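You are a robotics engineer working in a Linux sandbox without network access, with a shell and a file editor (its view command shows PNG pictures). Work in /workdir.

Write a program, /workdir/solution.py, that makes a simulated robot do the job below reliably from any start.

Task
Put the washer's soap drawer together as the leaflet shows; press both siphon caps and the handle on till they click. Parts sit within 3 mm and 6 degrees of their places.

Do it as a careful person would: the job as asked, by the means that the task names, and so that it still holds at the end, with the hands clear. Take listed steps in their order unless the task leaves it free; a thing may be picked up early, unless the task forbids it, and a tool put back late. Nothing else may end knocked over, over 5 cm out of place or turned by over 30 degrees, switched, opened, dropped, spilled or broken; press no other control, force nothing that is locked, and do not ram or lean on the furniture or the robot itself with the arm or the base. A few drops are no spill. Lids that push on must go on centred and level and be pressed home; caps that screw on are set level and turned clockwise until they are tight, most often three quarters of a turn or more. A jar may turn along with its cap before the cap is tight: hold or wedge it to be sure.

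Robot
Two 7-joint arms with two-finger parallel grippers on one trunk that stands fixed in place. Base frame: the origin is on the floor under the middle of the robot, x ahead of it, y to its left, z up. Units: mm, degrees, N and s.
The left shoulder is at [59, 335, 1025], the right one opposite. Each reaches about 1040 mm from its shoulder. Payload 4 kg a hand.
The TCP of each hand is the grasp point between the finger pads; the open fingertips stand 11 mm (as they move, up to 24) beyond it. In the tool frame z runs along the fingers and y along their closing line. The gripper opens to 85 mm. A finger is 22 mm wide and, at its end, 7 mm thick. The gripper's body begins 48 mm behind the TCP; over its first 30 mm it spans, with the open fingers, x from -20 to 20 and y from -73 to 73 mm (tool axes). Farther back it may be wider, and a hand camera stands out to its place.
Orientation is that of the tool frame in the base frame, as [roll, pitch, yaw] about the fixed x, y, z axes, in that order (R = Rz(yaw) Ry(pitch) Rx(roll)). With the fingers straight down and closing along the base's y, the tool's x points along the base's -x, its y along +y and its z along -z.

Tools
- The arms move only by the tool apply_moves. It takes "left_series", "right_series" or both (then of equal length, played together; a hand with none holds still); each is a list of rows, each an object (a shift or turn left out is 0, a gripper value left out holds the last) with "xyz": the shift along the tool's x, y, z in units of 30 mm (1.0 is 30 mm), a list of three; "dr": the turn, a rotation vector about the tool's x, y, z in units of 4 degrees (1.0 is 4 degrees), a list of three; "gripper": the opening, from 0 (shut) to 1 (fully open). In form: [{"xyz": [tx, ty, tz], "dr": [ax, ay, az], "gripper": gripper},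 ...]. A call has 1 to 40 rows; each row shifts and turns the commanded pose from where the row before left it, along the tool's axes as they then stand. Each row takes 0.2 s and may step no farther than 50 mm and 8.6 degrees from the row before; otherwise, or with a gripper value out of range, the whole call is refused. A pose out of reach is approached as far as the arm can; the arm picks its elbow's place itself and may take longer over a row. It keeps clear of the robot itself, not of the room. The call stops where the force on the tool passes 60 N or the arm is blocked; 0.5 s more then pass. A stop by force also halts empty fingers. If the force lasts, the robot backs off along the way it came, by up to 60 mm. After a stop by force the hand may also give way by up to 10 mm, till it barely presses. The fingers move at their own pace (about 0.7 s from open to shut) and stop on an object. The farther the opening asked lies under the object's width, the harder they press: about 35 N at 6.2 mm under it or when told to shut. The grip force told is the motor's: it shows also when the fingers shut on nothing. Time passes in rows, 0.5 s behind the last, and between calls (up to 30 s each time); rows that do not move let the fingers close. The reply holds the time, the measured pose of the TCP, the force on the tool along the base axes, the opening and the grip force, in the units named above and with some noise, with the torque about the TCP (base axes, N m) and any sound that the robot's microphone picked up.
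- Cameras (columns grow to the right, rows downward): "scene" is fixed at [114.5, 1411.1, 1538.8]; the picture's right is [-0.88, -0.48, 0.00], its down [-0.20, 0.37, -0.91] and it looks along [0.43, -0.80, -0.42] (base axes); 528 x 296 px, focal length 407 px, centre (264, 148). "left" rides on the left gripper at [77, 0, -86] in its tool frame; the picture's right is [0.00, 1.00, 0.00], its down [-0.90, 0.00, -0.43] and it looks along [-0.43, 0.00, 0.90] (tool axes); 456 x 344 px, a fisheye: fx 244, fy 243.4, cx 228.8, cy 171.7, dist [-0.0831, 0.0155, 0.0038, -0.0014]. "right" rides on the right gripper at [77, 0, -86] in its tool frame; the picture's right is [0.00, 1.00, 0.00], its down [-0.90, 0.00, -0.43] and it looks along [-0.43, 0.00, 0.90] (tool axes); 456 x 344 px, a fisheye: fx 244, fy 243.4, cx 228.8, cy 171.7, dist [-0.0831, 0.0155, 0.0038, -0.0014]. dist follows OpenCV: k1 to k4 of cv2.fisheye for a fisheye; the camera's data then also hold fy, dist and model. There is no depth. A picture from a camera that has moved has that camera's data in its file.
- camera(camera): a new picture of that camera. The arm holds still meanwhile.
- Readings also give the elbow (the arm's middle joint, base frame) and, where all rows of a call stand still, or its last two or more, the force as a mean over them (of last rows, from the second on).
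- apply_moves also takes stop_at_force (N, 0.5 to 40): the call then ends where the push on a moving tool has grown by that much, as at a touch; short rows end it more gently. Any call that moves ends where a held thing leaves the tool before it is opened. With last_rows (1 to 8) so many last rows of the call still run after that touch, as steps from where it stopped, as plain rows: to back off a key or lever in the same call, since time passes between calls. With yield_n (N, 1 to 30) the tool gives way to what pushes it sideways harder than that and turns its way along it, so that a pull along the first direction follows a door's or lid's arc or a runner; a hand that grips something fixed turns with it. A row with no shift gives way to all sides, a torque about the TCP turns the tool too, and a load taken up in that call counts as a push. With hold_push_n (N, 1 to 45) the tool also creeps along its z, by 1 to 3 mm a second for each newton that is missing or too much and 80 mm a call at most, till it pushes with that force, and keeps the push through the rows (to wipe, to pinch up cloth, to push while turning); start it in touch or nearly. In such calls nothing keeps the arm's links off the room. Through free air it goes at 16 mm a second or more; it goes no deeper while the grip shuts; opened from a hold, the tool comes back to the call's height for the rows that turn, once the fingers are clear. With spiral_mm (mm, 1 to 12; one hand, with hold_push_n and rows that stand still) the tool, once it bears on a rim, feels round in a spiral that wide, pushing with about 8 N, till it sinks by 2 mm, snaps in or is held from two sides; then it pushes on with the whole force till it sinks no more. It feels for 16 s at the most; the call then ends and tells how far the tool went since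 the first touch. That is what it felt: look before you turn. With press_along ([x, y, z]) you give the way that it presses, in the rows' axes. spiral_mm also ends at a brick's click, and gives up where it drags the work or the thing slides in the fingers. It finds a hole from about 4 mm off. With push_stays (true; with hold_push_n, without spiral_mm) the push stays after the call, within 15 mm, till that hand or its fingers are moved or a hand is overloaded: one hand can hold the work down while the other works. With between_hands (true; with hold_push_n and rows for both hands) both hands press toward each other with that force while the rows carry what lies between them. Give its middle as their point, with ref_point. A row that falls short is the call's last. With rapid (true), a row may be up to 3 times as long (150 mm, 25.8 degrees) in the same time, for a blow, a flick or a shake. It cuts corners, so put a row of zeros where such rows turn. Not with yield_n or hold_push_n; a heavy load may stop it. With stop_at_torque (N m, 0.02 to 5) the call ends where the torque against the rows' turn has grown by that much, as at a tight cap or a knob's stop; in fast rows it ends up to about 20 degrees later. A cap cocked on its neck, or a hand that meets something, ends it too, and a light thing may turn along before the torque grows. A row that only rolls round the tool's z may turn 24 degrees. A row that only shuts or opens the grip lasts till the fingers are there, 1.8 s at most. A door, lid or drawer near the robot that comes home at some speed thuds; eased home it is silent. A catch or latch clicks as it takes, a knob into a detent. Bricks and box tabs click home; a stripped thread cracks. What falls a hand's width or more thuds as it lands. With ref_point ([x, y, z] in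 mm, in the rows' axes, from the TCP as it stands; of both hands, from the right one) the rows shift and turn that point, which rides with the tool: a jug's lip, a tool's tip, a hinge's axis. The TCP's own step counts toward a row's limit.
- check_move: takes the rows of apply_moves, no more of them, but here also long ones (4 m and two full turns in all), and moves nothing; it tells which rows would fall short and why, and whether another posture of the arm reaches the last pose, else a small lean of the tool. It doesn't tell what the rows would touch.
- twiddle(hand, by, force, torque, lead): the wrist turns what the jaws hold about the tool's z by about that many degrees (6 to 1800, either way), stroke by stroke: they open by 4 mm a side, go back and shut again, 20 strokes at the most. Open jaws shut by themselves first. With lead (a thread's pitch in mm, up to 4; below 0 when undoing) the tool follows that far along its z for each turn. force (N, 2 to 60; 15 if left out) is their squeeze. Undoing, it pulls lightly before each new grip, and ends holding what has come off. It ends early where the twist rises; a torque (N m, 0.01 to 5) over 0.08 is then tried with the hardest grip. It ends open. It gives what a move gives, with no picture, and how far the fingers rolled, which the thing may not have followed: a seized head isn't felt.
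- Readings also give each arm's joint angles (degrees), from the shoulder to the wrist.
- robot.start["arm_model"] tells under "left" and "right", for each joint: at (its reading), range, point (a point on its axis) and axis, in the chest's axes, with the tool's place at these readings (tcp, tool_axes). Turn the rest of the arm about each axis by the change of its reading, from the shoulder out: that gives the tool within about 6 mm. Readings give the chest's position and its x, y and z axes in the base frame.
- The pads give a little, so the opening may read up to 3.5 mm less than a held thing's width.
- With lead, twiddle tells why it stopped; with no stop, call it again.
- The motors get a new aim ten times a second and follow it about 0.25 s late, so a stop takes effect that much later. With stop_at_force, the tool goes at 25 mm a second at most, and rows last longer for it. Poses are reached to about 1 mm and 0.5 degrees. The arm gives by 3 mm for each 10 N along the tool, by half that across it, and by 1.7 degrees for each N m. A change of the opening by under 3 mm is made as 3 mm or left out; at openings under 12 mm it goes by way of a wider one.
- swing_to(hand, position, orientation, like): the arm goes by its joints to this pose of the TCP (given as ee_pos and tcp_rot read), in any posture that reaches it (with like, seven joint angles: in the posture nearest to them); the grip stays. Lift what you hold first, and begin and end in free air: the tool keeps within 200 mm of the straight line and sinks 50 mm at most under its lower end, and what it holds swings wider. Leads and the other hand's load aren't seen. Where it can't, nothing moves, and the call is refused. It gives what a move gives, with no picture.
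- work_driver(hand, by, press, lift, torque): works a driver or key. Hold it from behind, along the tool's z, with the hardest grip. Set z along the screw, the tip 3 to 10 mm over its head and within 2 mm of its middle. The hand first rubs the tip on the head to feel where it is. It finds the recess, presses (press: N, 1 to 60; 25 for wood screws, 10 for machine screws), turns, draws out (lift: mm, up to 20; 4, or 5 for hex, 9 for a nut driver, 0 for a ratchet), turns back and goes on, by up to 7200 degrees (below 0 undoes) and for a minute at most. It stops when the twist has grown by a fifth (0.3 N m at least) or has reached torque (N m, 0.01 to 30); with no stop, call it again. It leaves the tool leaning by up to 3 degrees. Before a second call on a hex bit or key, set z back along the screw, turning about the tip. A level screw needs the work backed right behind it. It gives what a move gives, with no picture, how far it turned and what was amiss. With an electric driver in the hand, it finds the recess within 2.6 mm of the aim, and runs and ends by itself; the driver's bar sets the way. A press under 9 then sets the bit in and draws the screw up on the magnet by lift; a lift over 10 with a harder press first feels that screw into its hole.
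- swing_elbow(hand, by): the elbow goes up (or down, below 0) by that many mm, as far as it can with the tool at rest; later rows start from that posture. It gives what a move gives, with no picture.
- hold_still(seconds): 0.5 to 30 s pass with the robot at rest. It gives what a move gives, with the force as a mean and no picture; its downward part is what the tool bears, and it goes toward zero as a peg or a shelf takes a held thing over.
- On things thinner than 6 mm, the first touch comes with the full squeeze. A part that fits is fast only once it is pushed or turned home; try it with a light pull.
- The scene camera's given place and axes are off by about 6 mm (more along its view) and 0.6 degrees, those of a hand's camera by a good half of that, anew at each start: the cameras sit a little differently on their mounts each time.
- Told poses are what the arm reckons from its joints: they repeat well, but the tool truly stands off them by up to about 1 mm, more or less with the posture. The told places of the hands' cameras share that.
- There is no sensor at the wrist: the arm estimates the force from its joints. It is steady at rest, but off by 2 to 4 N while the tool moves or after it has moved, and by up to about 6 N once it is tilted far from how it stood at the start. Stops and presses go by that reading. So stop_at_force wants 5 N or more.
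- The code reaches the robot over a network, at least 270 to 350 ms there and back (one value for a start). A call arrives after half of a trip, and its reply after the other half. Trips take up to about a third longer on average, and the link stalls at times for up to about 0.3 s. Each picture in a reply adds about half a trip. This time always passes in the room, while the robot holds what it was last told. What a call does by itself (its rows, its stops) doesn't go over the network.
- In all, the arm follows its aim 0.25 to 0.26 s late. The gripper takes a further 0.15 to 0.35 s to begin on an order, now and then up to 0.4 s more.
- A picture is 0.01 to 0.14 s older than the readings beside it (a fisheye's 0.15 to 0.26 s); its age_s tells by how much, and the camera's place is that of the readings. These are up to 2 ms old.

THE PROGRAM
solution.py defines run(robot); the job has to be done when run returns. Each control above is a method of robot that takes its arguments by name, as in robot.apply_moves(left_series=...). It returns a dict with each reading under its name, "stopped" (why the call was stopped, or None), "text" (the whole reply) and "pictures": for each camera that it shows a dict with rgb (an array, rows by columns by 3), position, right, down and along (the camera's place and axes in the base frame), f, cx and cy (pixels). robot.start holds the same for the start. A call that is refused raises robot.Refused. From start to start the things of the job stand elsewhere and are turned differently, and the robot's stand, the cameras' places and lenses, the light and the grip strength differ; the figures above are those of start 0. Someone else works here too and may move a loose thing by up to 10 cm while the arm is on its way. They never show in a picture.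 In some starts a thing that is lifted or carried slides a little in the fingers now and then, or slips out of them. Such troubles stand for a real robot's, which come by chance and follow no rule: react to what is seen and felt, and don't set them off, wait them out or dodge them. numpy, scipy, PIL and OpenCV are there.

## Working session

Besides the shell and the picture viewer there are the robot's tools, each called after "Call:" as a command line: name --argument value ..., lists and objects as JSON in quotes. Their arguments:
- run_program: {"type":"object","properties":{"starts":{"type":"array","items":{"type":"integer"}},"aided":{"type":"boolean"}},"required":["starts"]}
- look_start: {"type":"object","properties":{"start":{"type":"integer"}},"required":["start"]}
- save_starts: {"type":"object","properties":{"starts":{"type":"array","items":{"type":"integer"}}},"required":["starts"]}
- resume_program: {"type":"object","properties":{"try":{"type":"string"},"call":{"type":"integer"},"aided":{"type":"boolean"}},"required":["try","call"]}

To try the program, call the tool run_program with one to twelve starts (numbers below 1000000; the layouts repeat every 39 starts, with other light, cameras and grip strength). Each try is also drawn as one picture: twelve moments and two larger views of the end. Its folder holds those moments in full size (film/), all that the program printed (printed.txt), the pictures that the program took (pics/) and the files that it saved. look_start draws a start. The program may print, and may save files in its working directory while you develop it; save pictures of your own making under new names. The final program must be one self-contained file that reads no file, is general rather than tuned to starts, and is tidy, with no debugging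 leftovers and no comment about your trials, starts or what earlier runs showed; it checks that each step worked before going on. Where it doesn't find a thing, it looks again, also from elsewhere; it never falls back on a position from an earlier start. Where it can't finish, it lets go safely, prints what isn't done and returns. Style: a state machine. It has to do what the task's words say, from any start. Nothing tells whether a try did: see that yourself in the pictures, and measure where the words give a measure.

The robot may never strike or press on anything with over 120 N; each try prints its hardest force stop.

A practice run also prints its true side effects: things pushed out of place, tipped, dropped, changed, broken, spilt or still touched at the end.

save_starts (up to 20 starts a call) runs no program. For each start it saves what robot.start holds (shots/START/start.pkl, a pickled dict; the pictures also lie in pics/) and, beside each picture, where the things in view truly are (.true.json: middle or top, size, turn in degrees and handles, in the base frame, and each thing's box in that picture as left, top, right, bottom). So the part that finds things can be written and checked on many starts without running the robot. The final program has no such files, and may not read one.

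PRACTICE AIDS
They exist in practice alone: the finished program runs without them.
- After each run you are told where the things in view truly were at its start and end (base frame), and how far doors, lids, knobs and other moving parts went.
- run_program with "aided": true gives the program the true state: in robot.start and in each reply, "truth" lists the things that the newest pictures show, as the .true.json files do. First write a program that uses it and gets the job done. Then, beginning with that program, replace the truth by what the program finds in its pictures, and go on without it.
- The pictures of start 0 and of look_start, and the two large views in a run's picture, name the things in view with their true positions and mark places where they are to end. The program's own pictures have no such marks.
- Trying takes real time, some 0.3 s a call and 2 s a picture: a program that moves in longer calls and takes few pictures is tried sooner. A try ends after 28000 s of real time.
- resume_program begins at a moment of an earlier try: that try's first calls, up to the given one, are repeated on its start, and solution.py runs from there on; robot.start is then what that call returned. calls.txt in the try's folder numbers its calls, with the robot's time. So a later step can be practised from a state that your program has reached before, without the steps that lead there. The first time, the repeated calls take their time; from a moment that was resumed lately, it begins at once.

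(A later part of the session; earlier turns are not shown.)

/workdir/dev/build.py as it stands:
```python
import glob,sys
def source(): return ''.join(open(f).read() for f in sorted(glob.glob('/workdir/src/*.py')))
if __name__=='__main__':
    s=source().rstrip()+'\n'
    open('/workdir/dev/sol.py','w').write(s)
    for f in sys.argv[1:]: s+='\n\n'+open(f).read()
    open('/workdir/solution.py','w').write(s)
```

```bash
cd /workdir; cat src/50_parts.py
```

```text
# ------------------------------------------------------------------ the parts

Grip = namedtuple("Grip", "hold width cost")
LEANS = (0, -10, 10, -20, 20, -30, 30)
STEEP_LEANS = (0, -15, 15, -30, 30, -38, 38, -45, 45, -52, 52)
HALF_TURN = turn(Z, 180)


def pinches(point, closing, approach, width, depth, leans=(0,), cost=0.0):
    """Grips on a point of a part, leant about the closing line, with the camera on either side.
    The lowest corner of the fingertips goes 'depth' beyond the point."""
    for lean, side in itertools.product(leans, (1, -1)):
        forward = carry(turn(closing, lean), approach)
        beyond = (depth - 11 * abs(np.sin(np.radians(lean)))) / np.cos(np.radians(lean))
        tcp = np.asarray(point, float) - (fingertip(width) - beyond) * forward
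        yield Grip(frame_of(tcp, forward, side * closing), width, cost + 0.15 * abs(lean))


def plate_grips(thickness, rims, spans):
    """Grips on a plate in the xz plane: on its faces at points of its rim (x, z, the way in),
    and from edge to edge (x, z, closing line, width)."""
    grips = [grip for x, z, inward in rims for grip in pinches((x, 0, z), Y, inward, thickness, 7, STEEP_LEANS[:5])]
    depths = (thickness / 2 - 0.5, thickness / 2 + 0.7, 7)
    return grips + [grip for (x, z, closing, width), side, depth in itertools.product(spans, (-1, 1), depths)
                    for grip in pinches((x, 0, z), closing, side * Y, width, depth, (0, -8, 8), 12 - depth)]


def corner_first(half, side, top, lean):
    """The way into a gap that is a millimetre wider than the part: one corner dips in and is
    laid against its wall, and the other then swings down past the opposite wall."""
    leant = turn(Y, side * lean, about=side * half * X)
    touch = side * (1.0 - 4.5 * np.tan(np.radians(lean)))
    return [shift(-side * 2.5, 0, top + 7) @ leant, shift(-side * 2.5, 0, top - 4.5) @ leant,
            shift(touch, 0, top - 4.5) @ leant, shift(side, 0, top - 4.5), shift(0, 0, top - 8)]


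class Part(Body):
    """A part of the kit: how it can lie, how it is held, and how it goes to its place.
    Its goal is given in the frame of its base; it goes there against its own z."""

    rests = (turn(X, 90), turn(X, -90))
    twins = (np.eye(4),)
    clicks = passes = False
    hardest_push, least_gap = 50.0, 1.7

    def __init__(self, name, shape, colour, base, goal, rack=None):
        super().__init__(shape, None, colour)
        self.name, self.base, self.goal, self.rack = name, base, goal, rack
        self.fitted = self.clicked = False

    @property
    def down(self):
        """The way down, in the part's own axes."""
        return -self.pose[2, :3]

    @property
    def place(self):
        return self.base.pose @ self.goal

    def level(self):
        """Takes out a tilt of a few degrees, since a part that nearly lies flat does lie flat."""
        down = unit(np.where(np.abs(self.down) < 0.09, 0, self.down))
        self.pose = self.pose @ turn(np.cross(down, self.down), angle(down, self.down), self.shape.middle)

    def marks(self, up_to=np.inf):
        """Some points on it, up to a height over its foot, that a picture of it should show."""
        points = self.shape.creases[0]
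        points = points[points[:, 2] <= up_to]
        return carry(self.pose, points[::1 + len(points) // 30])

    def sides(self):
        """For each picture that is taken before it is gripped, the sides to take it from."""
        return [[heading(azimuth, 80) for azimuth in range(0, 360, 90)], [heading(azimuth, 45) for azimuth in range(0, 360, 30)]]

    def sides_for_aiming(self):
        """The same for the pictures that are taken when it is held before its place."""
        return [[self.place[:3, 1] * side + 0.7 * Z for side in (-1, 1)]]

    def grips(self):
        """Grips with which it can go to its place."""
        raise NotImplementedError

    def loose_grips(self):
        """Grips with which it can be put down elsewhere or passed to the other hand."""
        raise NotImplementedError

    def set_downs(self):
        """Ways to put it down from which it is easier to take, each with what it costs."""
        return [(rest, 0.0) for rest in self.rests]

    def prods(self):
        """Poses of the shut fingers just behind it, from which they can push it home."""
        return []

    def topples(self):
        """Whether it will lie down by itself when it is let go as it stands."""
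        return False

    def entry_path(self):
        """The poses, counted from its goal, through which it is led in."""
        raise NotImplementedError

    def guided(self, hold):
        """The pose of the tool, in the frame of the part, by which it is led in."""
        return hold

    def stations(self):
        """The shifts and turns, in the base frame, from its place to where it is held on the way in."""
        return self.place @ np.array([np.eye(4), shift(z=6) @ self.entry_path()[0]]) @ inverse(self.place)

    def in_place(self):
        distance, degrees = self.miss()
        return distance < 2.4 and degrees < 4.8

    def engaged(self):
        """Whether it sits on its post or in its holes, pressed home or not."""
        x, y, z = carry(inverse(self.place), self.middle) - self.shape.middle
        return self.clicks and np.hypot(x, y) < 3.5 and z < PEG_LENGTH and self.miss()[1] < 9

    def miss(self):
        """How far it is from its place, in mm and in degrees."""
        centre = pose(self.shape.middle)
        return min((apart(self.place @ centre, self.pose @ twin @ centre) for twin in self.twins), key=sum)


class Cap(Part):
    """A siphon cap; its z runs from the open end to the closed one, and it lies on its +y side."""

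    rests = (turn(X, -90), np.eye(4))
    twins = tuple(turn(Z, yaw) for yaw in range(0, 360, 30))
    clicks = True

    def sides(self):
        if abs(self.down[2]) > 0.8:
            return super().sides()
        return super().sides()[:1] + [[self.pose[:3, 2] * side + 0.8 * Z for side in (-1, 1)]]

    def sides_for_aiming(self):
        return [[heading(azimuth, 42) for azimuth in (-90, -65, -40, 40, 65, 90)]]

    def grips(self):
        return [grip for yaw in range(0, 180, 30)
                for grip in pinches((0, 0, 26), heading(yaw), -Z, 2 * CAP_RADIUS, 6, LEANS[:5])]

    def loose_grips(self):
        if abs(self.down[2]) > 0.8:
            down = Z * np.sign(self.down[2])
            return [grip for yaw in range(0, 180, 30) for grip in
                    pinches(self.shape.middle - 4 * down, heading(yaw), down, 2 * CAP_RADIUS, 8, STEEP_LEANS)]
        grips = list(pinches(self.shape.middle, Z, Y, CAP_LENGTH, 8, LEANS, 12))
        for roll, height in itertools.product((0, -12, 12, -24, 24), (21, 27, 14, 32, 8, 37, 1)):
            down = carry(turn(Z, roll), Y)
            grips += pinches((0, 0, height), np.cross(Z, down), down, 2 * CAP_RADIUS, 8.5 - abs(roll) / 4,
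                             STEEP_LEANS, 0.4 * abs(roll) + 0.4 * abs(height - 21))
        return grips

    def set_downs(self):
        return [(np.eye(4), 0.0), (turn(X, -90), 60.0)]

    def prods(self):
        return [grip for yaw in range(0, 180, 30) for grip in pinches((0, 0, CAP_LENGTH + 5), heading(yaw), -Z, 0, 0, LEANS[:5])]

    def entry_path(self):
        return [shift(z=POST_TOP - FLOOR + 5), shift(z=POST_TOP - FLOOR - 10)]

    def miss(self):
        return np.linalg.norm(carry(self.place, self.shape.middle) - self.middle), angle(self.place[:3, 2], self.pose[:3, 2])

    def bore(self, view, others):
        """How plainly the picture shows the open end at z = 0 (above 0) or at the other end (below 0)."""
        for height, sign in ((0, 1), (CAP_LENGTH, -1)):
            middle, rim = (carry(self.pose, circle(1, 0.4) * radius + height * Z) for radius in (2.0, 7.8))
            facing = unit(view.eye - middle.mean(0)) @ self.pose[:3, 2] * -sign
            if facing > 0.4 and view.sees(np.vstack([middle, rim]), others).mean() > 0.85:
                inner, outer = (np.median(sample(view.rgb, view.project(ring)[None])[..., 2]) for ring in (middle, rim))
                return sign * np.clip((0.65 - inner / outer) / 0.2, -1, 1)
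        return 0.0

    def orient(self, views, others):
        """Sets its frame by the open end; tells whether the pictures showed which end that is."""
        vote = sum(self.bore(view, others) for view in views)
        if vote < 0:
            self.pose = self.pose @ turn(X, 180, about=self.shape.middle)
        if abs(self.down[2]) < 0.8:
            self.pose = self.pose @ turn(Z, np.degrees(np.arctan2(-self.down[0], self.down[1])))
        return abs(vote) > 0.5


class Plate(Part):
    """A part that stands on its edge in a rack, and is held at the top by its faces."""

    passes = True

    def sides(self):
        return [[self.pose[:3, 1] * side + 1.4 * Z for side in (-1, 1)]] if self.down[2] < -0.98 else super().sides()


class Divider(Plate):
    """A plate that is held by its tab and slides down between ribs."""

    twins = (np.eye(4), HALF_TURN)

    def grips(self):
        return list(pinches(self.shape.boxes[1].mean(1), Y, -Z, 4, 6.5, LEANS))

    def loose_grips(self):
        half = self.shape.high[0]
        return plate_grips(4, [(0, 61, -Z), (half - 7, 24, -X), (7 - half, 24, X), (0, 7, Z), (18, 7, Z), (-18, 7, Z)],
                           [(0, 24, X, 2 * half), (0, 12, X, 2 * half), (0, 34, X, 2 * half), (0, 34, Z, 68),
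                            (25, 24, Z, 48), (-25, 24, Z, 48)])

    def entry_path(self):
        return corner_first(self.shape.high[0], np.sign(self.goal[0, 3]), RIM - FLOOR, 8.0)


class LongDivider(Divider):
    twins = (np.eye(4),)

    def loose_grips(self):
        return plate_grips(4, [(-15, 63, -Z), (-15, 7, Z), (70, 7, Z)], [(x, 26, Z, 52) for x in (30, 45, -60, 70)])

    def entry_path(self):
        return corner_first(self.shape.high[0], -1, RIM - FLOOR, 2.4)


class Cover(Part):
    rests = (np.eye(4),)

    def sides_for_aiming(self):
        return [[heading(azimuth, 28) for azimuth in range(0, 360, 30)]]

    def grips(self):
        knob = self.shape.boxes[1].mean(1)
        return list(pinches(knob, Y, -Z, 12, 5, LEANS[:5])) + list(pinches(knob, X, -Z, 27, 5, LEANS[:5], 8))

    def loose_grips(self):
        return self.grips() + [grip for x, side, depth in itertools.product((0, 20, -20), (-1, 1), (2, 6))
                               for grip in pinches((x, 0, 7.5), Y, side * Z, 70, depth, STEEP_LEANS[:7], 15 - depth)]

    @property
    def passes(self):
        return self.down[2] > -0.7

    def entry_path(self):
        """Down past the tab of the divider, then up to it."""
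        return [shift(-3, 0, 18), shift(-3, 0, 9.5), shift(z=8.5), shift(z=4)]


class Panel(Plate):
    def sides_for_aiming(self):
        return [[-self.place[:3, 1] + 0.7 * Z]]

    def grips(self):
        return [grip for x in (0, -20, 20) for grip in pinches((x, 0, 71), Y, -Z, 8, 9, LEANS[:5], abs(x))]

    def loose_grips(self):
        return plate_grips(8, [(0, 71, -Z), (0, 9, Z), (71, 40, -X), (-71, 40, X)], [(x, 40, Z, 80) for x in (-25, 25, -45, 45)])

    def entry_path(self):
        """One end is laid against the rail's face, and that end's hook goes over the rail first."""
        leant = turn(Y, 4.0, about=45.5 * X)
        return [shift(2, 2.5, 62) @ leant, shift(2, 2.5, 51.2) @ leant, shift(2, -0.7, 51.2) @ leant,
                shift(2, -0.7, 46.5) @ leant, shift(-1.3, -0.7, 46.5) @ leant, shift(-1, -0.7, 46.5), shift(z=42)]


class Handle(Part):
    """Its z runs from the tips of the pegs to the back of the bar."""

    rests = (turn(X, 90), np.eye(4), turn(X, 180))
    twins = (np.eye(4), HALF_TURN)
    clicks, hardest_push, least_gap = True, 17.0, 0.6

    def sides_for_aiming(self):
        return [[heading(-100, 55)], [heading(-165, 15)], [heading(azimuth, 35) for azimuth in (60, 90, 120, 150)]]

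    def grips(self):
        return [grip for side in (-1, 1) for grip in pinches((0, 0, 28), Z, side * Y, 14, 0.5)]

    def loose_grips(self):
        grips, standing = [], abs(self.down[2]) > 0.75
        down = Z * np.sign(self.down[2]) if standing else Y * np.sign(self.down[1])
        for depth in (5, 1, -2.5):
            for x in (0, -14, 14, -54.5, 54.5):
                grips += pinches((x, 0, 28), Y if standing else Z, down, 16 if standing else 14, depth, LEANS[:5],
                                 0.3 * abs(x) + 2 * (5 - depth))
            for x in (-35, 35) if depth > 0 and not standing else ():
                grips += pinches((x, 0, 8.5), X, down, 14, depth + 1, LEANS[:3], 20 - 2 * depth)
        return grips

    def set_downs(self):
        """Flat on its side; one that stands on its pegs is leant over until it will lie down."""
        if abs(self.down[2]) > 0.75:
            base = np.eye(4) if self.down[2] < 0 else turn(X, 180)
            return [(turn(X, lean) @ base, 0.0) for lean in ((-35, 35) if self.down[2] < 0 else (-50, 50))]
        return [(turn(X, -90) @ twin, 0.0) for twin in self.twins]

    def prods(self):
        return list(pinches((0, 0, 54), Z, Y * np.sign(self.down[1]), 0, 6))

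    def topples(self):
        return 0.5 < abs(self.down[2]) < 0.9

    def entry_path(self):
        return [shift(z=PEG_LENGTH + 5), shift(z=PEG_LENGTH - 2.5)]

    def guided(self, hold):
        """The finger behind the bar only just fits there; the hand leans away from the panel, about the pegs."""
        return turn(X, -2.5 - np.degrees(np.arcsin(hold[2, 2])), about=2 * Z) @ hold


def kit(shell):
    """The parts in the order of the leaflet, with their goals and the racks in which they come."""
    racks = [shift(x, y) for x, y in PLATE_RACKS]
    panel = Panel("front panel", PANEL, "grey", shell, shift(0, 132.5, 0), shift(50, 304))
    return [Cap("siphon cap", CAP, "blue", shell, shift(x, y, FLOOR + 2)) for x, y in POSTS] + [
        LongDivider("long divider", LONG_DIVIDER, "grey", shell, shift(z=FLOOR) @ turn(Z, 90), shift(-100, -20) @ turn(Z, 90)),
        Divider("short divider", PLATE, "green", shell, shift(-ROW, NEAR_SLOTS[0], FLOOR), racks[1]),
        Divider("short divider", PLATE, "green", shell, shift(-ROW, NEAR_SLOTS[1], FLOOR), racks[0]),
        Divider("sieve", SIEVE, "black", shell, shift(ROW, FAR_SLOTS[1], FLOOR), racks[2]),
        Divider("gel flap", PLATE, "orange", shell, shift(ROW, FAR_SLOTS[0], FLOOR), racks[3]),
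        Cover("softener cover", COVER, "blue", shell, shift(-ROW, 69.5, RIM - 6) @ turn(Z, -90)),
        panel,
        Handle("handle", HANDLE, "grey", panel, shift(0, 4 - PEG_LENGTH, HOLE_HEIGHT) @ turn(X, -90), shift(60, 210, 3))]
```

```bash
cd /workdir/dev; cat trace.py; cat lg; cat offline.py; ls ../runs | tail -30
```

```text
# ---- debug tracing (development only)
import pickle, time, os, sys
np.set_printoptions(suppress=True, linewidth=200, precision=2)
_LOG = open('log.txt', 'w'); _REC = []; _JOB = [None]
def log(*a): print(*a, file=_LOG, flush=True)
def _r(x, n=1): return np.round(np.asarray(x, float), n).tolist()
def _wrap(cls, name, after=None, before=None):
    f = getattr(cls, name)
    def g(self, *a, **k):
        c = before(self, *a, **k) if before else None
        r = f(self, *a, **k)
        if after: after(self, r, c, *a, **k)
        return r
    g.__name__ = name; setattr(cls, name, g)
def _snapshot(b):
    return dict(shell=b.shell.pose, leaflet=b.leaflet.pose, board=b.board.pose, parts=[(p.pose, p.fitted) for p in b.parts], mounts=[a.mount for a in b.arms], white=[a.white for a in b.arms],
                loads=[(b.parts.index(a.load), a.hold) if a.load else None for a in b.arms])
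import io, base64
_STATES = []; _CALLS = [0]
def _objects(job):
    b = job.bench
    return [job, b, *b.arms, b.board, b.table, b.racks, b.shell, b.leaflet, b.surrounds, *b.parts]
def _freeze(job):
    objs = _objects(job)
    class P(pickle.Pickler):
        def persistent_id(self, o):
            for i, x in enumerate(objs):
                if o is x: return ('obj', i)
            if isinstance(o, tuple) and hasattr(o, '_fields'): return ('nt', type(o).__name__, tuple(o))
            if isinstance(o, View): return ('none',)
    f = io.BytesIO()
    P(f).dump([{k: v for k, v in vars(o).items() if k not in ('robot', 'readings', 'shape', 'views', 'goal', 'rack', 'base', 'name', 'colour', 'parts', 'arms')} for o in objs])
    return f.getvalue()
def _thaw(job, data):
    objs = _objects(job)
    class U(pickle.Unpickler):
        def persistent_load(self, t):
            return objs[t[1]] if t[0] == 'obj' else globals()[t[1]](*t[2]) if t[0] == 'nt' else None
    for o, d in zip(objs, U(io.BytesIO(data)).load()): vars(o).update(d)
class _Counted:
    def __init__(self, robot): self._r = robot
    def __getattr__(self, k):
        f = getattr(self._r, k)
        if k in ('start', 'Refused'): return f
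        def g(*a, **kw):
            _CALLS[0] += 1
            return f(*a, **kw)
        return g
def _state(name):
    def before(job, *a, **k):
        _JOB[0] = job
        _STATES.append((_CALLS[0], name, _freeze(job)))
        log(f"== {name} [{job.part.name if job.part else ''}] t={job.bench.readings['time_s']:.0f} cpu={time.process_time():.0f} views={len(_REC)} call={_CALLS[0]}")
    return before
for _n, _f in list(vars(Job).items()):
    if callable(_f) and _n not in ('__init__', 'run', 'height', 'close_on', 'carry_on', 'come_behind') and not _n.startswith('_'): _wrap(Job, _n, before=_state(_n))
def _view(b, v, c, reply, arm):
    v.index = len(_REC)
    _REC.append(dict(pic=reply['pictures'][arm.name], arm=arm.name, readings={k: x for k, x in reply.items() if k not in ('pictures', 'arm_model')}, snap=_snapshot(b)))
_wrap(Bench, 'view', _view)
def _truth(b, p):
    T = [t for t in b.readings.get('truth') or [] if p.name in t['name']]
    return _r(min([p.middle - t['centre'] for t in T], key=np.linalg.norm)) if T and p.pose is not None else ''
def _rel(b, p): return _r(carry(inverse(b.board.pose), p.middle)) if p.pose is not None else None
_MER = []
_wrap(Search, 'refine', lambda b, r, c, *a: _MER.append(round(float(r), 2)))
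def _spot(s, r, c):
    b, p, views = s.bench, s.part, [e.view for e in s.evidence]
    log('  spot', p.name, r, _rel(b, p), _r(p.down, 2) if r else '', _MER[-8:], _truth(b, p), [v.index for v in views][:4]); _MER.clear()
_wrap(Search, 'spot', _spot, lambda *a: _MER.clear()); _wrap(Search, 'confirm', _spot, lambda *a: _MER.clear())
def _gauge(b, r, c, p, views, slack):
    log('  gauge', p.name, round(float(r), 2), 'moved', _r(offset(c[0], p.pose)), 'to place', _r(offset(p.place, p.pose)), 'shell', _r(offset(c[1], b.shell.pose)), _truth(b, p), [v.index for v in views])
_wrap(Bench, 'gauge', _gauge, lambda b, p, v, s: (next((a.tool @ inverse(a.hold) for a in b.arms if a.load is p), p.pose), b.shell.pose))
_wrap(Cap, 'bore', lambda p, r, c, v, o: log('  bore', v.index, round(float(r), 2)))
def _plan(job, r, c):
    pl = job.plan; t = job.part.pose @ pl.grip.hold; u = pl.place @ pl.grip.hold
    log('  plan', pl.arm.name, 'final' if pl.final else 'pass' if pl.onward else 'shift', 'w', pl.grip.width, 'tilts', _r([angle(t[:3, 2], -Z), angle(u[:3, 2], -Z)], 0), 'slack', _r(pl.arm.slack([t, u]), 0),
        'room', _r([finger_room(job.bench, job.part, job.part.pose, pl.grip, pl.gap), finger_room(job.bench, job.part, pl.place, pl.grip, 0)]), 'to', _r(carry(inverse(job.bench.board.pose), pl.place[:3, 3]), 0))
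_wrap(Job, 'choose_grip', _plan)
_wrap(Job, 'reach', lambda job, r, c: (log('  reach', _MER, _r(offset(c, job.part.pose)), _truth(job.bench, job.part)), _MER.clear()), lambda job: (_MER.clear(), job.part.pose)[1])
_NC = [0]
def _call(arm, r, c, rows, **o):
    t = arm.readings['text']; _NC[0] += 1
    extra = ' | '.join(l for l in t.split('\n') if l and not any(l.startswith(k) for k in ('time_s', 'left_', 'right_', 'chest', 'left joints', 'right joints', 'head pan')))
    if o or r or extra or (len(rows) <= 3 and (arm.load or rows[0].get('gripper') == 0)):
        h = _r(offset(arm.load.place, arm.load.pose)) if arm.load and apart(arm.load.place, arm.load.pose)[0] < 80 else ''
        log('   call', arm.name[0], len(rows), o or '', 'F', _r(arm.reading('force'), 0), 'open', arm.opening, float(arm.reading('grasp_force')), h, r or extra[:200])
_wrap(Arm, 'call', _call)
def _follow(arm, r, c, poses, *a, **k):
    d = apart(arm.tool, poses[-1])
    if (d[0] > 4 or d[1] > 2) and sys._getframe(2).f_code.co_name not in ('press', 'push'):
        log('   short', arm.name, _r(d), 'goal', _r(poses[-1][:3, 3], 0), _r(poses[-1][:3, 2], 2), 'model', _r([x for i, x in enumerate(arm.posture(poses[-1])) if i != 4], 0), 'q', _r(arm.reading('joint angles'), 0), 'elbow', _r(arm.reading('elbow'), 0))
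_wrap(Arm, 'follow', _follow)
_print = print
def print(*a, **k):
    _print(*a, **k)
    if 'file' not in k: log('!!', *a)
_run = run
def run(robot):
    robot = _Counted(robot)
    try:
        if 'RESUME' in globals():
            _CALLS[0] = RESUME[0]; job = Job(robot); _thaw(job, base64.b64decode(RESUME[2])); job.bench.unrest = job.moves = 0
            globals().get('TWEAK', lambda job: None)(job)
            job.find_board = getattr(job, RESUME[1]); job.run()
        else: _run(robot)
    except Exception:
        import traceback; log(traceback.format_exc()); raise
    finally: pickle.dump(_REC, open('views.pkl', 'wb')); pickle.dump(_STATES, open('states.pkl', 'wb'))
def _bears(s, r, c):
    p, views = s.part, [e.view for e in s.evidence]
    if len(views) > 1: log('  bears', p.name, r, _r(support(views, p, s.bench.things(p)), 2), _r(np.ravel(coverage(s.evidence, p.shape, p.pose[None])), 2))
_wrap(Search, 'bears_out', _bears)
#!/bin/bash
# lg RUN_START [pattern to start from] [width] : compact log
f=$(ls -d /workdir/runs/*$1)/log.txt
sed -n "/${2:-== find}/,\$p" $f | sed 's/head pan, tilt: \[[^]]*\]\( | \)\?//; s/\.0\([],]\)/\1/g; s/the force on the tool changed by as much as was asked.*/FORCE/; s/{.stop_at_force.: \([0-9]*\)}/s\1/' | grep -v "^== \(choose_part\|size_up\|done\|let_go\|recover\|choose_grip\|take\|set_down\|release\)" | grep -v "^   call . [0-9]* s\(10\|20\|7\) F.*[0-9]  *$" | grep -v "^   call . [0-9]*  F.*[0-9]  *$" | cut -c1-${3:-200}
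import build,pickle,glob,json,time,sys,os
exec(build.source())
def truth(s):
    T={}
    for c in ['scene','left','right']:
        for t in json.load(open(f'/workdir/shots/{s}/pics/000_{c}.true.json'))['things']: T[(t['name'],tuple(t['centre']))]=t
    return list(T.values())
class Fake:
    def __init__(s,start): s.start=start
def load(d):
    recs=pickle.load(open(d+'/views.pkl','rb'))
    b=Bench(Fake(recs[0]['readings'])); V=[]
    for r in recs:
        b.readings.update(r['readings']); arm=b.arms[r['arm']=='right']
        V.append(b.view({'pictures':{r['arm']:r['pic']}},arm))
    return b,V
def draw(views,bodies,out,cols=3,s=1.4,imgs=None,others=()):
    ims=[]
    for i,v in enumerate(views):
        a=cv2.resize((v.rgb if imgs is None else imgs[i]).astype(np.uint8),None,fx=s,fy=s,interpolation=cv2.INTER_CUBIC)
        for b in bodies:
            p,_=v.edges(b,list(bodies)+list(others))
            for u in v.project(carry(b.pose,p)): cv2.circle(a,tuple(int(x*16) for x in (u+.5)*s-.5),8,(255,0,255),-1,shift=4)
        ims.append(a)
    while len(ims)%cols: ims.append(ims[0]*0)
    cv2.imwrite(out,np.vstack([np.hstack(ims[i:i+cols]) for i in range(0,len(ims),cols)])[:,:,::-1])
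DIRS={int(d.split('start')[1]):d for d in sorted(glob.glob('/workdir/runs/00[67]_*')) if len(pickle.load(open(d+'/views.pkl','rb')))>5}
np.set_printoptions(suppress=True,linewidth=200)
def ready(s):
    k=pickle.load(open('/workdir/dev/kit.pkl','rb'))[s]; b,V=load(DIRS[s])
    b.shell.pose,b.leaflet.pose=k['shell'],k['leaflet']; b.lay_out(b.shell.pose@inverse(SHELL_STANDS))
    for a,m,w in zip(b.arms,k['mounts'],k['white']): a.mount,a.white=m,w
    for v,d in zip(V,k['drift']): v.drift=d
    for p in b.parts:
        if p.rack is not None: p.pose=b.board.pose@p.rack
    return b,V[2:]
def replay(name,i):
    """bench as it stood at view i of a traced run, and all views up to then"""
    d=glob.glob(f'/workdir/runs/*{name}')[0]; recs=pickle.load(open(d+'/views.pkl','rb'))
    b=Bench(Fake(recs[0]['readings'])); V=[]
    for r in recs[:i+1]:
        b.readings.update(r['readings']); arm=b.arms[r['arm']=='right']
        V.append(b.view({'pictures':{r['arm']:r['pic']}},arm))
    k=recs[i]['snap']; b.lay_out(k['board']); b.shell.pose,b.leaflet.pose=k['shell'],k['leaflet']
    for p,(q,f) in zip(b.parts,k['parts']): p.pose,p.fitted=q,f
    for a,m,w,l in zip(b.arms,k['mounts'],k['white'],k['loads']):
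        a.mount,a.white,a.aim=m,w,a.tool
        if l: a.load,a.hold=b.parts[l[0]],l[1]
    return b,V
def crop(v,c,half=60,n=400,bodies=(),others=()):
    f=frame_of(c,c-v.eye,-Z+0.01*X); g=np.linspace(-half,half,n)
    P=carry(f,np.stack(np.meshgrid(g,g,[0.]),-1)[:,:,0])
    im=np.ascontiguousarray(sample(v.rgb,v.project(P),cv2.INTER_CUBIC).clip(0,255).astype(np.uint8))
    e=carry(inverse(f),v.eye)
    for b in bodies:
        p,_=v.edges(b,list(bodies)+list(others)); q=carry(inverse(f)@b.pose,p); q=e+(q-e)*(-e[2]/(q[:,2:]-e[2]))
        for u in (q[:,:2]+half)/(2*half)*(n-1): cv2.circle(im,tuple(int(x*16) for x in u),14,(255,0,255),-1,cv2.LINE_AA,shift=4)
    return im
def sheet(ims,cols=4,out='/workdir/tmp/a.png'):
    ims=list(ims)
    while len(ims)%cols: ims.append(ims[0]*0)
    cv2.imwrite(out,np.vstack([np.hstack(ims[i:i+cols]) for i in range(0,len(ims),cols)])[:,:,::-1])
import io,re
def thaw(run,call,state):
    """job as it stood at a state of a traced run"""
    d=glob.glob(f'/workdir/runs/*{run}')[0]
    S=[s for s in pickle.load(open(d+'/states.pkl','rb')) if s[0]==call and s[1]==state][-1]
    N=int(re.findall(rf'== {state} .*views=(\d+) call={call}\n',open(d+'/log.txt').read())[-1])
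    recs=pickle.load(open(d+'/views.pkl','rb')); job=Job(Fake(recs[N-1]['readings'])); b=job.bench
    objs=[job,b,*b.arms,b.board,b.table,b.racks,b.shell,b.leaflet,b.surrounds,*b.parts]
    class U(pickle.Unpickler):
        def persistent_load(self,t): return objs[t[1]] if t[0]=='obj' else globals()[t[1]](*t[2]) if t[0]=='nt' else None
    for o,x in zip(objs,U(io.BytesIO(S[2])).load()): vars(o).update(x)
    for a in b.arms:
        b.readings[a.name+'_ee_pos']=a.aim[:3,3]; b.readings[a.name+'_tcp_rot']=Rotation.from_matrix(a.aim[:3,:3]).as_euler('xyz',degrees=True)
    return job
036_start8
036_start9
037_start9
038_start9
039_start1
039_start19
039_start2
039_start20
039_start21
039_start23
039_start24
039_start27
039_start3
039_start5
039_start7
039_start9
040_start2
041_start2
042_start41
042_start43
042_start45
042_start47
042_start49
042_start50
042_start51
042_start52
042_start53
042_start54
042_start55
042_start56
```

```bash
cd /workdir; cat src/30_vision.py
```

```text
# ------------------------------------------------------------------ pictures

def play(shifts, turns, axes=np.eye(3)):
    """How far a pose may be off, along and about three axes."""
    return block_diag(axes * shifts, axes * turns)


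STEADY_VIEW, LOOSE_MOUNT = play(0.35, 0.08), play((3, 3, 6), 0.4)
FAR_OFF = 1e4
Evidence = namedtuple("Evidence", "view likeness depth")


def sample(image, pixels, method=cv2.INTER_LINEAR):
    """Values of an image at a two-dimensional array of pixels."""
    pixels = pixels.astype(np.float32)
    return cv2.remap(image, pixels[..., 0], pixels[..., 1], method)


def in_sight(eye, points, bodies, grown=-0.1):
    """Which of the points have none of the bodies between them and the eye."""
    rays, reach = unit(points - eye), np.linalg.norm(points - eye, axis=1)
    seen = np.ones(len(points), bool)
    for body in bodies:
        seen[seen] = body.entry(eye, rays[seen], grown) > reach[seen] - 0.5
    return seen


class View:
    """A hand camera's picture, the place it was taken from, and the hands that hide part of it."""

    def __init__(self, picture, arm, tool, hands, steady=STEADY_VIEW):
        self.picture, self.rgb = picture, np.asarray(picture["rgb"], np.float32)
        self.focal = np.array([picture["f"], picture.get("fy", picture["f"])])
        self.centre = np.array([picture["cx"], picture["cy"]])
        self.lens = np.r_[np.asarray(picture["dist"], float)[::-1], 1.0]
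        self.arm, self.told, self.hands = arm, tool @ EYE, hands
        self.drift, self.steady, self.casts = np.zeros(6), steady, {}

    @property
    def pose(self):
        return self.told @ nudge(self.arm.mount + self.drift)

    @property
    def eye(self):
        return self.pose[:3, 3]

    def project(self, points):
        local = carry(inverse(self.pose), points)
        across = np.hypot(local[..., 0], local[..., 1]) + 1e-9
        theta = np.minimum(np.arctan2(across, local[..., 2]), 1.5)
        scale = theta * np.polyval(self.lens, theta ** 2) / across
        return self.centre + self.focal * local[..., :2] * scale[..., None]

    def rays(self, pixels):
        flat = (pixels - self.centre) / self.focal
        radius = np.linalg.norm(flat, axis=-1, keepdims=True) + 1e-9
        theta = radius
        for _ in range(8):
            theta = radius / np.polyval(self.lens, theta ** 2)
        return np.concatenate([flat / radius * np.sin(theta), np.cos(theta)], axis=-1) @ self.pose[:3, :3].T

    def framed(self, pixels, border=4):
        size = np.array(self.rgb.shape[1::-1])
        return (((pixels > border) & (pixels < size - 1 - border)).all(-1)
                & (np.linalg.norm((pixels - self.centre) / self.focal, axis=-1) < 0.95))

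    def sees(self, points, bodies):
        """Which of the points lie in the picture with nothing in front of them."""
        seen = self.framed(self.project(points))
        seen[seen] = in_sight(self.eye, points[seen], self.hands, 1.5)
        seen[seen] = in_sight(self.eye, points[seen], bodies)
        return seen

    @cached_property
    def grid(self):
        """Every second pixel of every second row."""
        rows, columns = self.rgb.shape[:2]
        return np.stack(np.meshgrid(np.arange(0.5, columns, 2), np.arange(0.5, rows, 2)), axis=-1)

    def depth(self, bodies, grown):
        """For each pixel, how far off the nearest of these bodies is."""
        nearest = np.full(self.grid.shape[:2], FAR_OFF, np.float32)
        for body in bodies:
            key = body.shape, body.pose.tobytes(), grown
            if key not in self.casts:
                self.casts[key] = body.entry(self.eye, self.rays(self.grid).reshape(-1, 3), grown).astype(np.float32)
            nearest = np.minimum(nearest, self.casts[key].reshape(nearest.shape))
        return nearest.repeat(2, 0).repeat(2, 1)

    def covered(self, bodies, grown):
        return self.depth(bodies, grown) < FAR_OFF

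    @property
    def blind(self):
        return self.covered(self.hands, 1.0) | ~self.framed(self.grid, 0).repeat(2, 0).repeat(2, 1)

    def likeness(self, colour):
        """For each pixel, from -1 to 1, whether it has this colour."""
        rgb = cv2.GaussianBlur(self.rgb, (0, 0), 0.6) / self.arm.white
        light = rgb.mean(2)
        red, green, blue = np.moveaxis(rgb / (3 * light[..., None] + 0.06), 2, 0)
        greenish, reddish = green - (red + blue) / 2, red - blue
        margins = {
            "wood": ((reddish - 0.1) / 0.04, (light - 0.2) / 0.05),
            "blue": ((-reddish - 0.13) / 0.08,),
            "green": ((greenish - 0.1) / 0.03, (green - red - 0.04) / 0.03),
            "orange": ((red - green + 0.16 * light - 0.21) / 0.02, (reddish - 0.18) / 0.04, (light - 0.17) / 0.04),
            "black": ((np.clip(light, 0.25, 0.45) - light) / 0.07, (0.1 - greenish) / 0.03, (reddish + 0.2) / 0.04),
            "grey": ((0.1 - np.abs(reddish)) / 0.04, (0.02 - greenish) / 0.012, (light - 0.16) / 0.05),
        }[colour]
        return np.clip(np.min(margins, axis=0), -1, 1).astype(np.float32)

    def evidence(self, colour, table, known):
        """The likeness over the table, left open at blurred borders and where a known body could pass for that colour."""
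        result = cv2.morphologyEx(self.likeness(colour), cv2.MORPH_CLOSE, np.ones((3, 3)), iterations=2)
        result = np.maximum(result, np.minimum(cv2.dilate(result, np.ones((3, 3))), 0))
        alike = self.covered([body for body in known if body.colour in (colour, "any")], 2.0)
        on_table = self.covered([table], -7.0 if colour in ("grey", "black") else 14.0)
        result[self.blind | (result > 0) & (alike | ~on_table)] = 0
        return Evidence(self, result, self.depth(known, 0.5))

    def edges(self, body, bodies):
        """The edge points of a body that this picture can show, and their normals in it."""
        points, ways, outline = body.shape.edges(carry(inverse(body.pose), self.eye))
        world = carry(body.pose, points)
        seen = self.sees(world, bodies) & (np.linalg.norm(world - self.eye, axis=1) < 520)
        pixels = self.project(world)
        along = self.project(carry(body.pose, points + 0.5 * ways)) - pixels
        if (seen & outline).any():
            seen &= outline | (cKDTree(pixels[seen & outline]).query(pixels)[0] > 3.5)
        seen &= np.linalg.norm(along, axis=1) > 0.1
        return points[seen], unit(along[seen])[:, ::-1] * (-1, 1)

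    def nearest_edges(self, pixels, normals, reach):
        """Along each normal: how far off the likeliest edge lies, and how strong it is."""
        steps = np.arange(-reach - 1, reach + 1.01, 0.25)
        line = pixels[:, None] + normals[:, None] * steps[:, None]
        beside = (normals[:, ::-1] * (-1, 1))[:, None]
        profile = sum(sample(self.rgb, line + side * beside, cv2.INTER_CUBIC) for side in (-1, 0, 1)) / 3
        slope = np.linalg.norm(profile[:, 4:] - profile[:, :-4], axis=2) / np.sqrt(3)
        before, middle, after, steps = slope[:, :-2], slope[:, 1:-1], slope[:, 2:], steps[3:-3]
        merit = np.where((middle >= before) & (middle > after), middle * np.exp(-(steps / reach) ** 2), 0)
        best = np.arange(len(pixels)), merit.argmax(1)
        curve = np.minimum(before[best] - 2 * middle[best] + after[best], -1e-6)
        distance = steps[best[1]] + np.clip(0.125 * (before[best] - after[best]) / curve, -0.25, 0.25)
        return distance, np.where(merit[best] > 0, middle[best], 0)


def view_of_pads(views):
    """The mean of one camera's pictures, in which only its open fingers stay sharp, in the tool's frame."""
    picture = dict(views[0].picture, rgb=np.mean([view.rgb for view in views], axis=0))
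    return View(picture, views[0].arm, np.eye(4), [], STEADY_VIEW / 20)


def silhouette(view, colour):
    """A view in which the only edges are the borders of one colour."""
    twin = copy.copy(view)
    twin.rgb = np.repeat(cv2.GaussianBlur(view.likeness(colour), (0, 0), 1.0)[..., None] * 60, 3, axis=2)
    return twin


def fit_edges(views, free, fixed, others=(), reaches=(4, 3, 2, 1.5, 1.5), mounts=False):
    """Moves the free bodies ({body: its play}) and the cameras until the edges of the free and
    the fixed bodies lie on those in the pictures."""
    arms = list({view.arm.name: view.arm for view in views}.values()) if mounts else []
    owners = list(free) + list(views) + arms
    column = {owner: slice(6 * i, 6 * i + 6) for i, owner in enumerate(owners)}
    plays = block_diag(*free.values(), *[view.steady for view in views], *[LOOSE_MOUNT] * len(arms))
    stiffness = np.linalg.inv(plays @ plays.T)
    state = np.concatenate([np.zeros(6)] * len(free) + [view.drift for view in views] + [arm.mount for arm in arms])
    starts = {body: (pose(body.middle), pose(-body.middle) @ body.pose) for body in free}
    bodies = list(free) + list(fixed)

    def leverage(frame, points, gradient):
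        return np.hstack([gradient @ frame[:3, :3],
                          np.radians(np.cross(points - frame[:3, 3], gradient) @ frame[:3, :3])])

    for round_, reach in enumerate(reaches):
        if round_ % 2 == 0:
            edges = [(view, body, *view.edges(body, bodies + list(others))) for view in views for body in bodies]
        matches = []
        for view, body, points, normals in edges:
            if len(points):
                pixels = view.project(carry(body.pose, points))
                distance, strength = view.nearest_edges(pixels, normals, reach)
                matches.append((view, body, points, normals, pixels + normals * distance[:, None],
                                np.clip((strength - 3) / 15, 0, 1)))
        for _ in range(3):
            normal, pull = stiffness.copy(), -stiffness @ state
            for view, body, points, normals, targets, trust in matches:
                world = carry(body.pose, points)
                pixels = view.project(world[None] + np.vstack([np.zeros(3), np.eye(3) * 0.1])[:, None])
                miss = ((targets - pixels[0]) * normals).sum(1)
                gradient = ((pixels[1:] - pixels[0]) * normals).sum(2).T / 0.1
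                rows = np.zeros((len(points), len(state)))
                rows[:, column[view]] = -leverage(view.pose, world, gradient)
                if mounts:
                    rows[:, column[view.arm]] = rows[:, column[view]]
                if body in free:
                    rows[:, column[body]] = leverage(pose(body.middle), world, gradient)
                weight = 2 * trust / (1 + (miss / max(0.4, reach / 3)) ** 2) ** 2
                normal += rows.T @ (rows * weight[:, None])
                pull += rows.T @ (weight * miss)
            state = state + np.linalg.solve(normal, pull)
            for body, (pivot, start) in starts.items():
                body.pose = pivot @ nudge(state[column[body]]) @ start
            for view in views:
                view.drift = state[column[view]]
            for arm in arms:
                arm.mount = state[column[arm]]
    for body, (pivot, start) in starts.items():
        if body.shape.round:
            body.pose = body.pose @ turn(Z, -offset(pivot @ start, body.pose)[5])


def support(views, body, others):
    """The share of a body's edges that the pictures bear out, and how many were in sight."""
    hits = []
    for view in views:
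        points, normals = view.edges(body, [body] + list(others))
        if len(points):
            distance, strength = view.nearest_edges(view.project(carry(body.pose, points)), normals, 2)
            hits.extend((np.abs(distance) < 0.8) & (strength > 4))
    return (np.mean(hits) if hits else 0.0), len(hits)


def vote(seen, points):
    """The likeness that a picture shows at a two-dimensional array of points; 0 where something known hides them."""
    pixels, distance = seen.view.project(points), np.linalg.norm(seen.view.eye - points, axis=-1)
    return sample(seen.likeness, pixels) * (distance < sample(seen.depth, pixels, cv2.INTER_NEAREST) + 3)


def coverage(evidence, shape, poses):
    """For each pose of a shape: how much of it is seen in its colour, and how much in another (1 is all of it)."""
    points, normals = shape.skin
    every = max(1, len(points) // 300)
    picks = np.random.default_rng(0).permutation(len(points))[::every]
    world = points[picks] @ poses[:, :3, :3].transpose(0, 2, 1) + poses[:, None, :3, 3]
    normals = normals[picks] @ poses[:, :3, :3].transpose(0, 2, 1)
    right, wrong, usual = 0.0, 0.0, 0.0
    for seen in evidence:
        toward = seen.view.eye - world
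        area = np.maximum((toward * normals).sum(2), 0) / np.linalg.norm(toward, axis=2) ** 3
        votes = area * vote(seen, world)
        right, wrong = right + np.maximum(votes, 0).sum(1), wrong - np.minimum(votes, 0).sum(1)
        usual = usual + area.sum(1).mean()
    return right / usual, wrong / usual


def climb(merit, start, spreads, middle, rounds=6, count=80, settle=lambda poses: poses):
    """Random search for the pose of most merit near a start, by shifts along the base's axes and turns about 'middle'."""
    random, best = np.random.default_rng(1), start
    for round_ in range(rounds):
        steps = random.normal(size=(count, 6)) * np.asarray(spreads, float) * 0.7 ** round_
        steps[0] = 0
        pivot = pose(carry(best, middle))
        poses = settle(pivot @ nudge(steps) @ inverse(pivot) @ best)
        best = poses[merit(poses).argmax()]
    return best


def find_mount(view, pads):
    """Sets where a camera sits on its hand, by its picture of the finger pads."""
    tries = []
    for guess in itertools.product((-4, 0, 4), (-5, 0, 5), (-12, -6, 0, 6, 12)):
        view.arm.mount = np.r_[guess, 0.0, 0.0, 0.0]
        fit_edges([view], {}, [pads], reaches=(6, 4, 2), mounts=True)
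        tries.append((support([view], pads, [])[0], view.arm.mount))
    view.arm.mount = max(tries, key=lambda found: found[0])[1]


def overhead(view, image, frame, xs, ys):
    """An image as it falls on the plane z = 0 of a frame; its rows run along x."""
    grid = np.stack(np.meshgrid(xs, ys, [0.0], indexing="ij"), axis=-1)[:, :, 0]
    return sample(image, view.project(carry(frame, grid)))


def find_board(views):
    """The board's rough pose: wood of its size, with the pale shell at its place on it."""
    cell = 8.0
    xs, ys = np.arange(0, 1100, cell), np.arange(-900, 900, cell)
    maps = [np.where(view.blind, 0, view.likeness("wood")).astype(np.float32) for view in views]
    across, along = np.meshgrid(np.arange(-36, 37) * cell, np.arange(-54, 55) * cell, indexing="ij")
    best = (-1.0, None)
    for height in np.arange(650, 851, 10.0):
        plan = sum(overhead(view, wood, shift(z=height), xs, ys) for view, wood in zip(views, maps))
        for yaw in range(-24, 25, 3):
            x, y, _ = np.moveaxis(carry(turn(Z, -yaw), np.stack([across, along, 0 * along], -1)), -1, 0)
            beyond = np.maximum(np.abs(x) - BOARD.high[0], np.abs(y) - BOARD.high[1])
            pattern = np.where(beyond < -30, 0.2, np.where(beyond < 0, 1.0, np.where(beyond < 30, -1.0, 0.0)))
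            pattern[(np.abs(x - SHELL_STANDS[0, 3]) < 60) & (np.abs(y - SHELL_STANDS[1, 3]) < 110)] = -0.5
            match = cv2.matchTemplate(plan, pattern.astype(np.float32), cv2.TM_CCORR) / np.abs(pattern).sum()
            row, column = np.unravel_index(match.argmax(), match.shape)
            if match.max() > best[0]:
                best = match.max(), shift(xs[row + 36], ys[column + 54], height) @ turn(Z, yaw)
    return best[1] if best[0] > 0.3 else None
```

```bash
cd /workdir/runs; for d in 039_* 042_*; do echo "## $d"; grep -B2 -n "^!! " $d/log.txt | grep -v "^--" | grep -v "The drawer is put" | grep "^[0-9]*:!!\|gauge" | cut -c1-230; done
```

```text
## 039_start1
291:!! set_down: the handle left the fingers
## 039_start19
## 039_start2
80:!! set_down: it found no way there; nothing moved
84:!! set_down: it found no way there; nothing moved
88:!! set_down: it found no way there; nothing moved
92:!! set_down: it found no way there; nothing moved
96:!! set_down: it found no way there; nothing moved
101:!! set_down: it found no way there; nothing moved
106:!! set_down: it found no way there; nothing moved
111:!! set_down: it found no way there; nothing moved
116:!! set_down: it found no way there; nothing moved
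121:!! set_down: it found no way there; nothing moved
126:!! set_down: it found no way there; nothing moved
131:!! set_down: it found no way there; nothing moved
136:!! set_down: it found no way there; nothing moved
141:!! set_down: it found no way there; nothing moved
146:!! set_down: it found no way there; nothing moved
147:!! Not done: siphon cap, long divider, short divider, short divider, sieve, gel flap, softener cover, front panel, handle
## 039_start20
## 039_start21
## 039_start23
291:!! aim: the front panel left the fingers
## 039_start24
191-  gauge short divider 0.86 moved [0.9, 1.1, -2.4, 1.4, -0.3, 0.8] to place [0.9, 1.1, -2.4, 1.4, -0.4, 0.8] shell [-0.0, 0.0, 0.1, 0.0, 0.0, 0.0] [-0.4, 0.8, -2.6] [51, 52]
192:!! check: the short divider is not seen in its place
## 039_start27
110:!! reach: the siphon cap is not where it was
## 039_start3
165:!! take: the short divider left the fingers
## 039_start5
## 039_start7
28:!! reach: there is no clear way for the right hand
39:!! reach: there is no clear way for the right hand
247-  gauge gel flap 0.73 moved [-0.7, -1.3, -2.6, -0.2, 0.5, 1.0] to place [-0.7, -1.3, -2.6, -0.2, 0.5, 1.0] shell [0.0, -0.0, 0.1, -0.0, -0.0, 0.0] [-1.0, -1.4, -3.7] [70, 71]
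248:!! check: the gel flap is not seen in its place
## 039_start9
145:!! take: the long divider left the fingers
## 042_start41
121:!! take: the fingers met something on the way to the siphon cap
136:!! take: the fingers met something on the way to the siphon cap
277:!! take_stock: the sieve is nowhere to be seen
287:!! take_stock: the sieve is nowhere to be seen
297:!! take_stock: the sieve is nowhere to be seen
307:!! take_stock: the sieve is nowhere to be seen
317:!! take_stock: the sieve is nowhere to be seen
327:!! take_stock: the sieve is nowhere to be seen
337:!! take_stock: the sieve is nowhere to be seen
347:!! take_stock: the sieve is nowhere to be seen
357:!! take_stock: the sieve is nowhere to be seen
367:!! take_stock: the sieve is nowhere to be seen
371:!! Not done: sieve, gel flap, softener cover, front panel, handle
## 042_start43
23:!! reach: the siphon cap is not where it was
345:!! take_stock: the long divider is nowhere to be seen
351:!! take_stock: the long divider is nowhere to be seen
357:!! take_stock: the long divider is nowhere to be seen
363:!! take_stock: the long divider is nowhere to be seen
369:!! take_stock: the long divider is nowhere to be seen
375:!! take_stock: the long divider is nowhere to be seen
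381:!! take_stock: the long divider is nowhere to be seen
387:!! take_stock: the long divider is nowhere to be seen
393:!! take_stock: the long divider is nowhere to be seen
399:!! take_stock: the long divider is nowhere to be seen
403:!! Not done: long divider
## 042_start45
172-  gauge short divider 0.66 moved [-3.7, -0.5, -1.1, -0.2, 2.6, 0.7] to place [-3.8, -0.5, -1.1, -0.2, 2.6, 0.7] shell [0.0, -0.0, -0.0, -0.0, 0.0, -0.0] [-1.8, 0.3, -1.4] [48, 49]
173:!! check: the short divider is not seen in its place
182:!! reach: the short divider is not where it was
344:!! take_stock: the long divider is nowhere to be seen
350:!! take_stock: the long divider is nowhere to be seen
356:!! take_stock: the long divider is nowhere to be seen
362:!! take_stock: the long divider is nowhere to be seen
368:!! take_stock: the long divider is nowhere to be seen
374:!! take_stock: the long divider is nowhere to be seen
380:!! take_stock: the long divider is nowhere to be seen
386:!! take_stock: the long divider is nowhere to be seen
392:!! take_stock: the long divider is nowhere to be seen
398:!! take_stock: the long divider is nowhere to be seen
402:!! Not done: long divider
## 042_start47
67-  gauge siphon cap 0.74 moved [-0.1, -2.8, -3.8, -2.1, -0.0, -0.0] to place [-0.1, -2.9, -3.9, -2.1, -0.0, -0.0] shell [0.0, 0.1, 0.1, 0.0, 0.0, 0.0] [0.3, -2.4, -4.4] [22, 23]
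68:!! check: the siphon cap is not seen in its place
176:!! take: the short divider left the fingers
185:!! reach: the short divider is not where it was
254:!! back_out: the sieve does not go in
347:!! reach: the handle is not where it was
384:!! aim: the handle left the fingers
453:!! take_stock: the long divider is nowhere to be seen
459:!! take_stock: the long divider is nowhere to be seen
465:!! take_stock: the long divider is nowhere to be seen
471:!! take_stock: the long divider is nowhere to be seen
477:!! take_stock: the long divider is nowhere to be seen
483:!! take_stock: the long divider is nowhere to be seen
489:!! take_stock: the long divider is nowhere to be seen
495:!! take_stock: the long divider is nowhere to be seen
501:!! take_stock: the long divider is nowhere to be seen
507:!! take_stock: the long divider is nowhere to be seen
511:!! Not done: long divider
## 042_start49
193-  gauge short divider 0.82 moved [0.7, 1.3, -2.4, 0.9, -0.4, 0.7] to place [0.8, 1.4, -2.4, 0.9, -0.5, 0.7] shell [-0.0, -0.1, 0.0, -0.0, 0.0, -0.0] [0.7, 0.7, -2.8] [50, 51]
194:!! check: the short divider is not seen in its place
259:!! aim: the gel flap left the fingers
280:!! pass_on: the gel flap left the fingers
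311:!! back_out: the gel flap does not go in
322:!! back_out: the gel flap does not go in
442:!! take_stock: the long divider is nowhere to be seen
448:!! take_stock: the long divider is nowhere to be seen
454:!! take_stock: the long divider is nowhere to be seen
460:!! take_stock: the long divider is nowhere to be seen
466:!! take_stock: the long divider is nowhere to be seen
472:!! take_stock: the long divider is nowhere to be seen
478:!! take_stock: the long divider is nowhere to be seen
484:!! take_stock: the long divider is nowhere to be seen
490:!! take_stock: the long divider is nowhere to be seen
496:!! take_stock: the long divider is nowhere to be seen
500:!! Not done: long divider
## 042_start50
## 042_start51
192:!! back_out: the short divider does not go in
202-  gauge short divider 0.85 moved [0.2, -0.2, -3.1, -0.7, 0.5, -0.5] to place [0.2, -0.2, -3.2, -0.7, 0.5, -0.5] shell [-0.0, -0.0, 0.0, -0.0, 0.0, 0.0] [0.3, -0.3, -3.4] [53, 54]
203:!! check: the short divider is not seen in its place
369:!! choose_grip: there is no way to take the sieve
387:!! take_stock: the long divider is nowhere to be seen
393:!! take_stock: the long divider is nowhere to be seen
399:!! take_stock: the long divider is nowhere to be seen
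405:!! take_stock: the long divider is nowhere to be seen
411:!! take_stock: the long divider is nowhere to be seen
417:!! take_stock: the long divider is nowhere to be seen
423:!! take_stock: the long divider is nowhere to be seen
429:!! take_stock: the long divider is nowhere to be seen
435:!! take_stock: the long divider is nowhere to be seen
441:!! take_stock: the long divider is nowhere to be seen
445:!! Not done: long divider
## 042_start52
68-  gauge siphon cap 0.69 moved [-0.8, -0.6, -2.2, 1.0, 1.0, 0.0] to place [-0.8, -0.6, -2.3, 0.9, 1.0, -0.0] shell [0.0, 0.0, 0.1, 0.0, 0.0, 0.0] [-0.1, -0.4, -1.9] [22, 23]
69:!! check: the siphon cap is not seen in its place
## 042_start53
307-  gauge handle 0.81 moved [1.2, -1.3, -1.0, -6.0, 0.2, -0.3] to place [0.2, -1.5, -0.1, -4.9, -0.2, -0.3] shell [-0.1, 0.7, -0.1, 0.0, 0.0, 0.0] [1.1, 0.0, 0.3] [85, 86]
308:!! check: the handle is not seen in its place
## 042_start54
152-  gauge short divider 0.94 moved [0.7, -0.0, -2.2, 0.3, 0.0, -0.2] to place [0.7, -0.0, -2.3, 0.3, 0.0, -0.2] shell [-0.0, -0.0, 0.1, -0.0, 0.0, -0.0] [0.0, 0.4, -2.8] [42, 43]
153:!! check: the short divider is not seen in its place
317:!! take_stock: the long divider is nowhere to be seen
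323:!! take_stock: the long divider is nowhere to be seen
329:!! take_stock: the long divider is nowhere to be seen
335:!! take_stock: the long divider is nowhere to be seen
341:!! take_stock: the long divider is nowhere to be seen
347:!! take_stock: the long divider is nowhere to be seen
353:!! take_stock: the long divider is nowhere to be seen
359:!! take_stock: the long divider is nowhere to be seen
365:!! take_stock: the long divider is nowhere to be seen
371:!! take_stock: the long divider is nowhere to be seen
375:!! Not done: long divider
## 042_start55
383:!! take_stock: the long divider is nowhere to be seen
389:!! take_stock: the long divider is nowhere to be seen
395:!! take_stock: the long divider is nowhere to be seen
401:!! take_stock: the long divider is nowhere to be seen
407:!! take_stock: the long divider is nowhere to be seen
413:!! take_stock: the long divider is nowhere to be seen
419:!! take_stock: the long divider is nowhere to be seen
425:!! take_stock: the long divider is nowhere to be seen
431:!! take_stock: the long divider is nowhere to be seen
437:!! take_stock: the long divider is nowhere to be seen
441:!! Not done: long divider
## 042_start56
178-  gauge short divider 0.74 moved [4.2, -0.0, -0.7, -0.1, -3.2, -0.8] to place [4.3, 0.0, -0.8, -0.1, -3.2, -0.8] shell [-0.1, -0.1, 0.0, -0.0, 0.0, -0.0] [1.2, -0.0, -1.8] [47, 48]
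179:!! check: the short divider is not seen in its place
```

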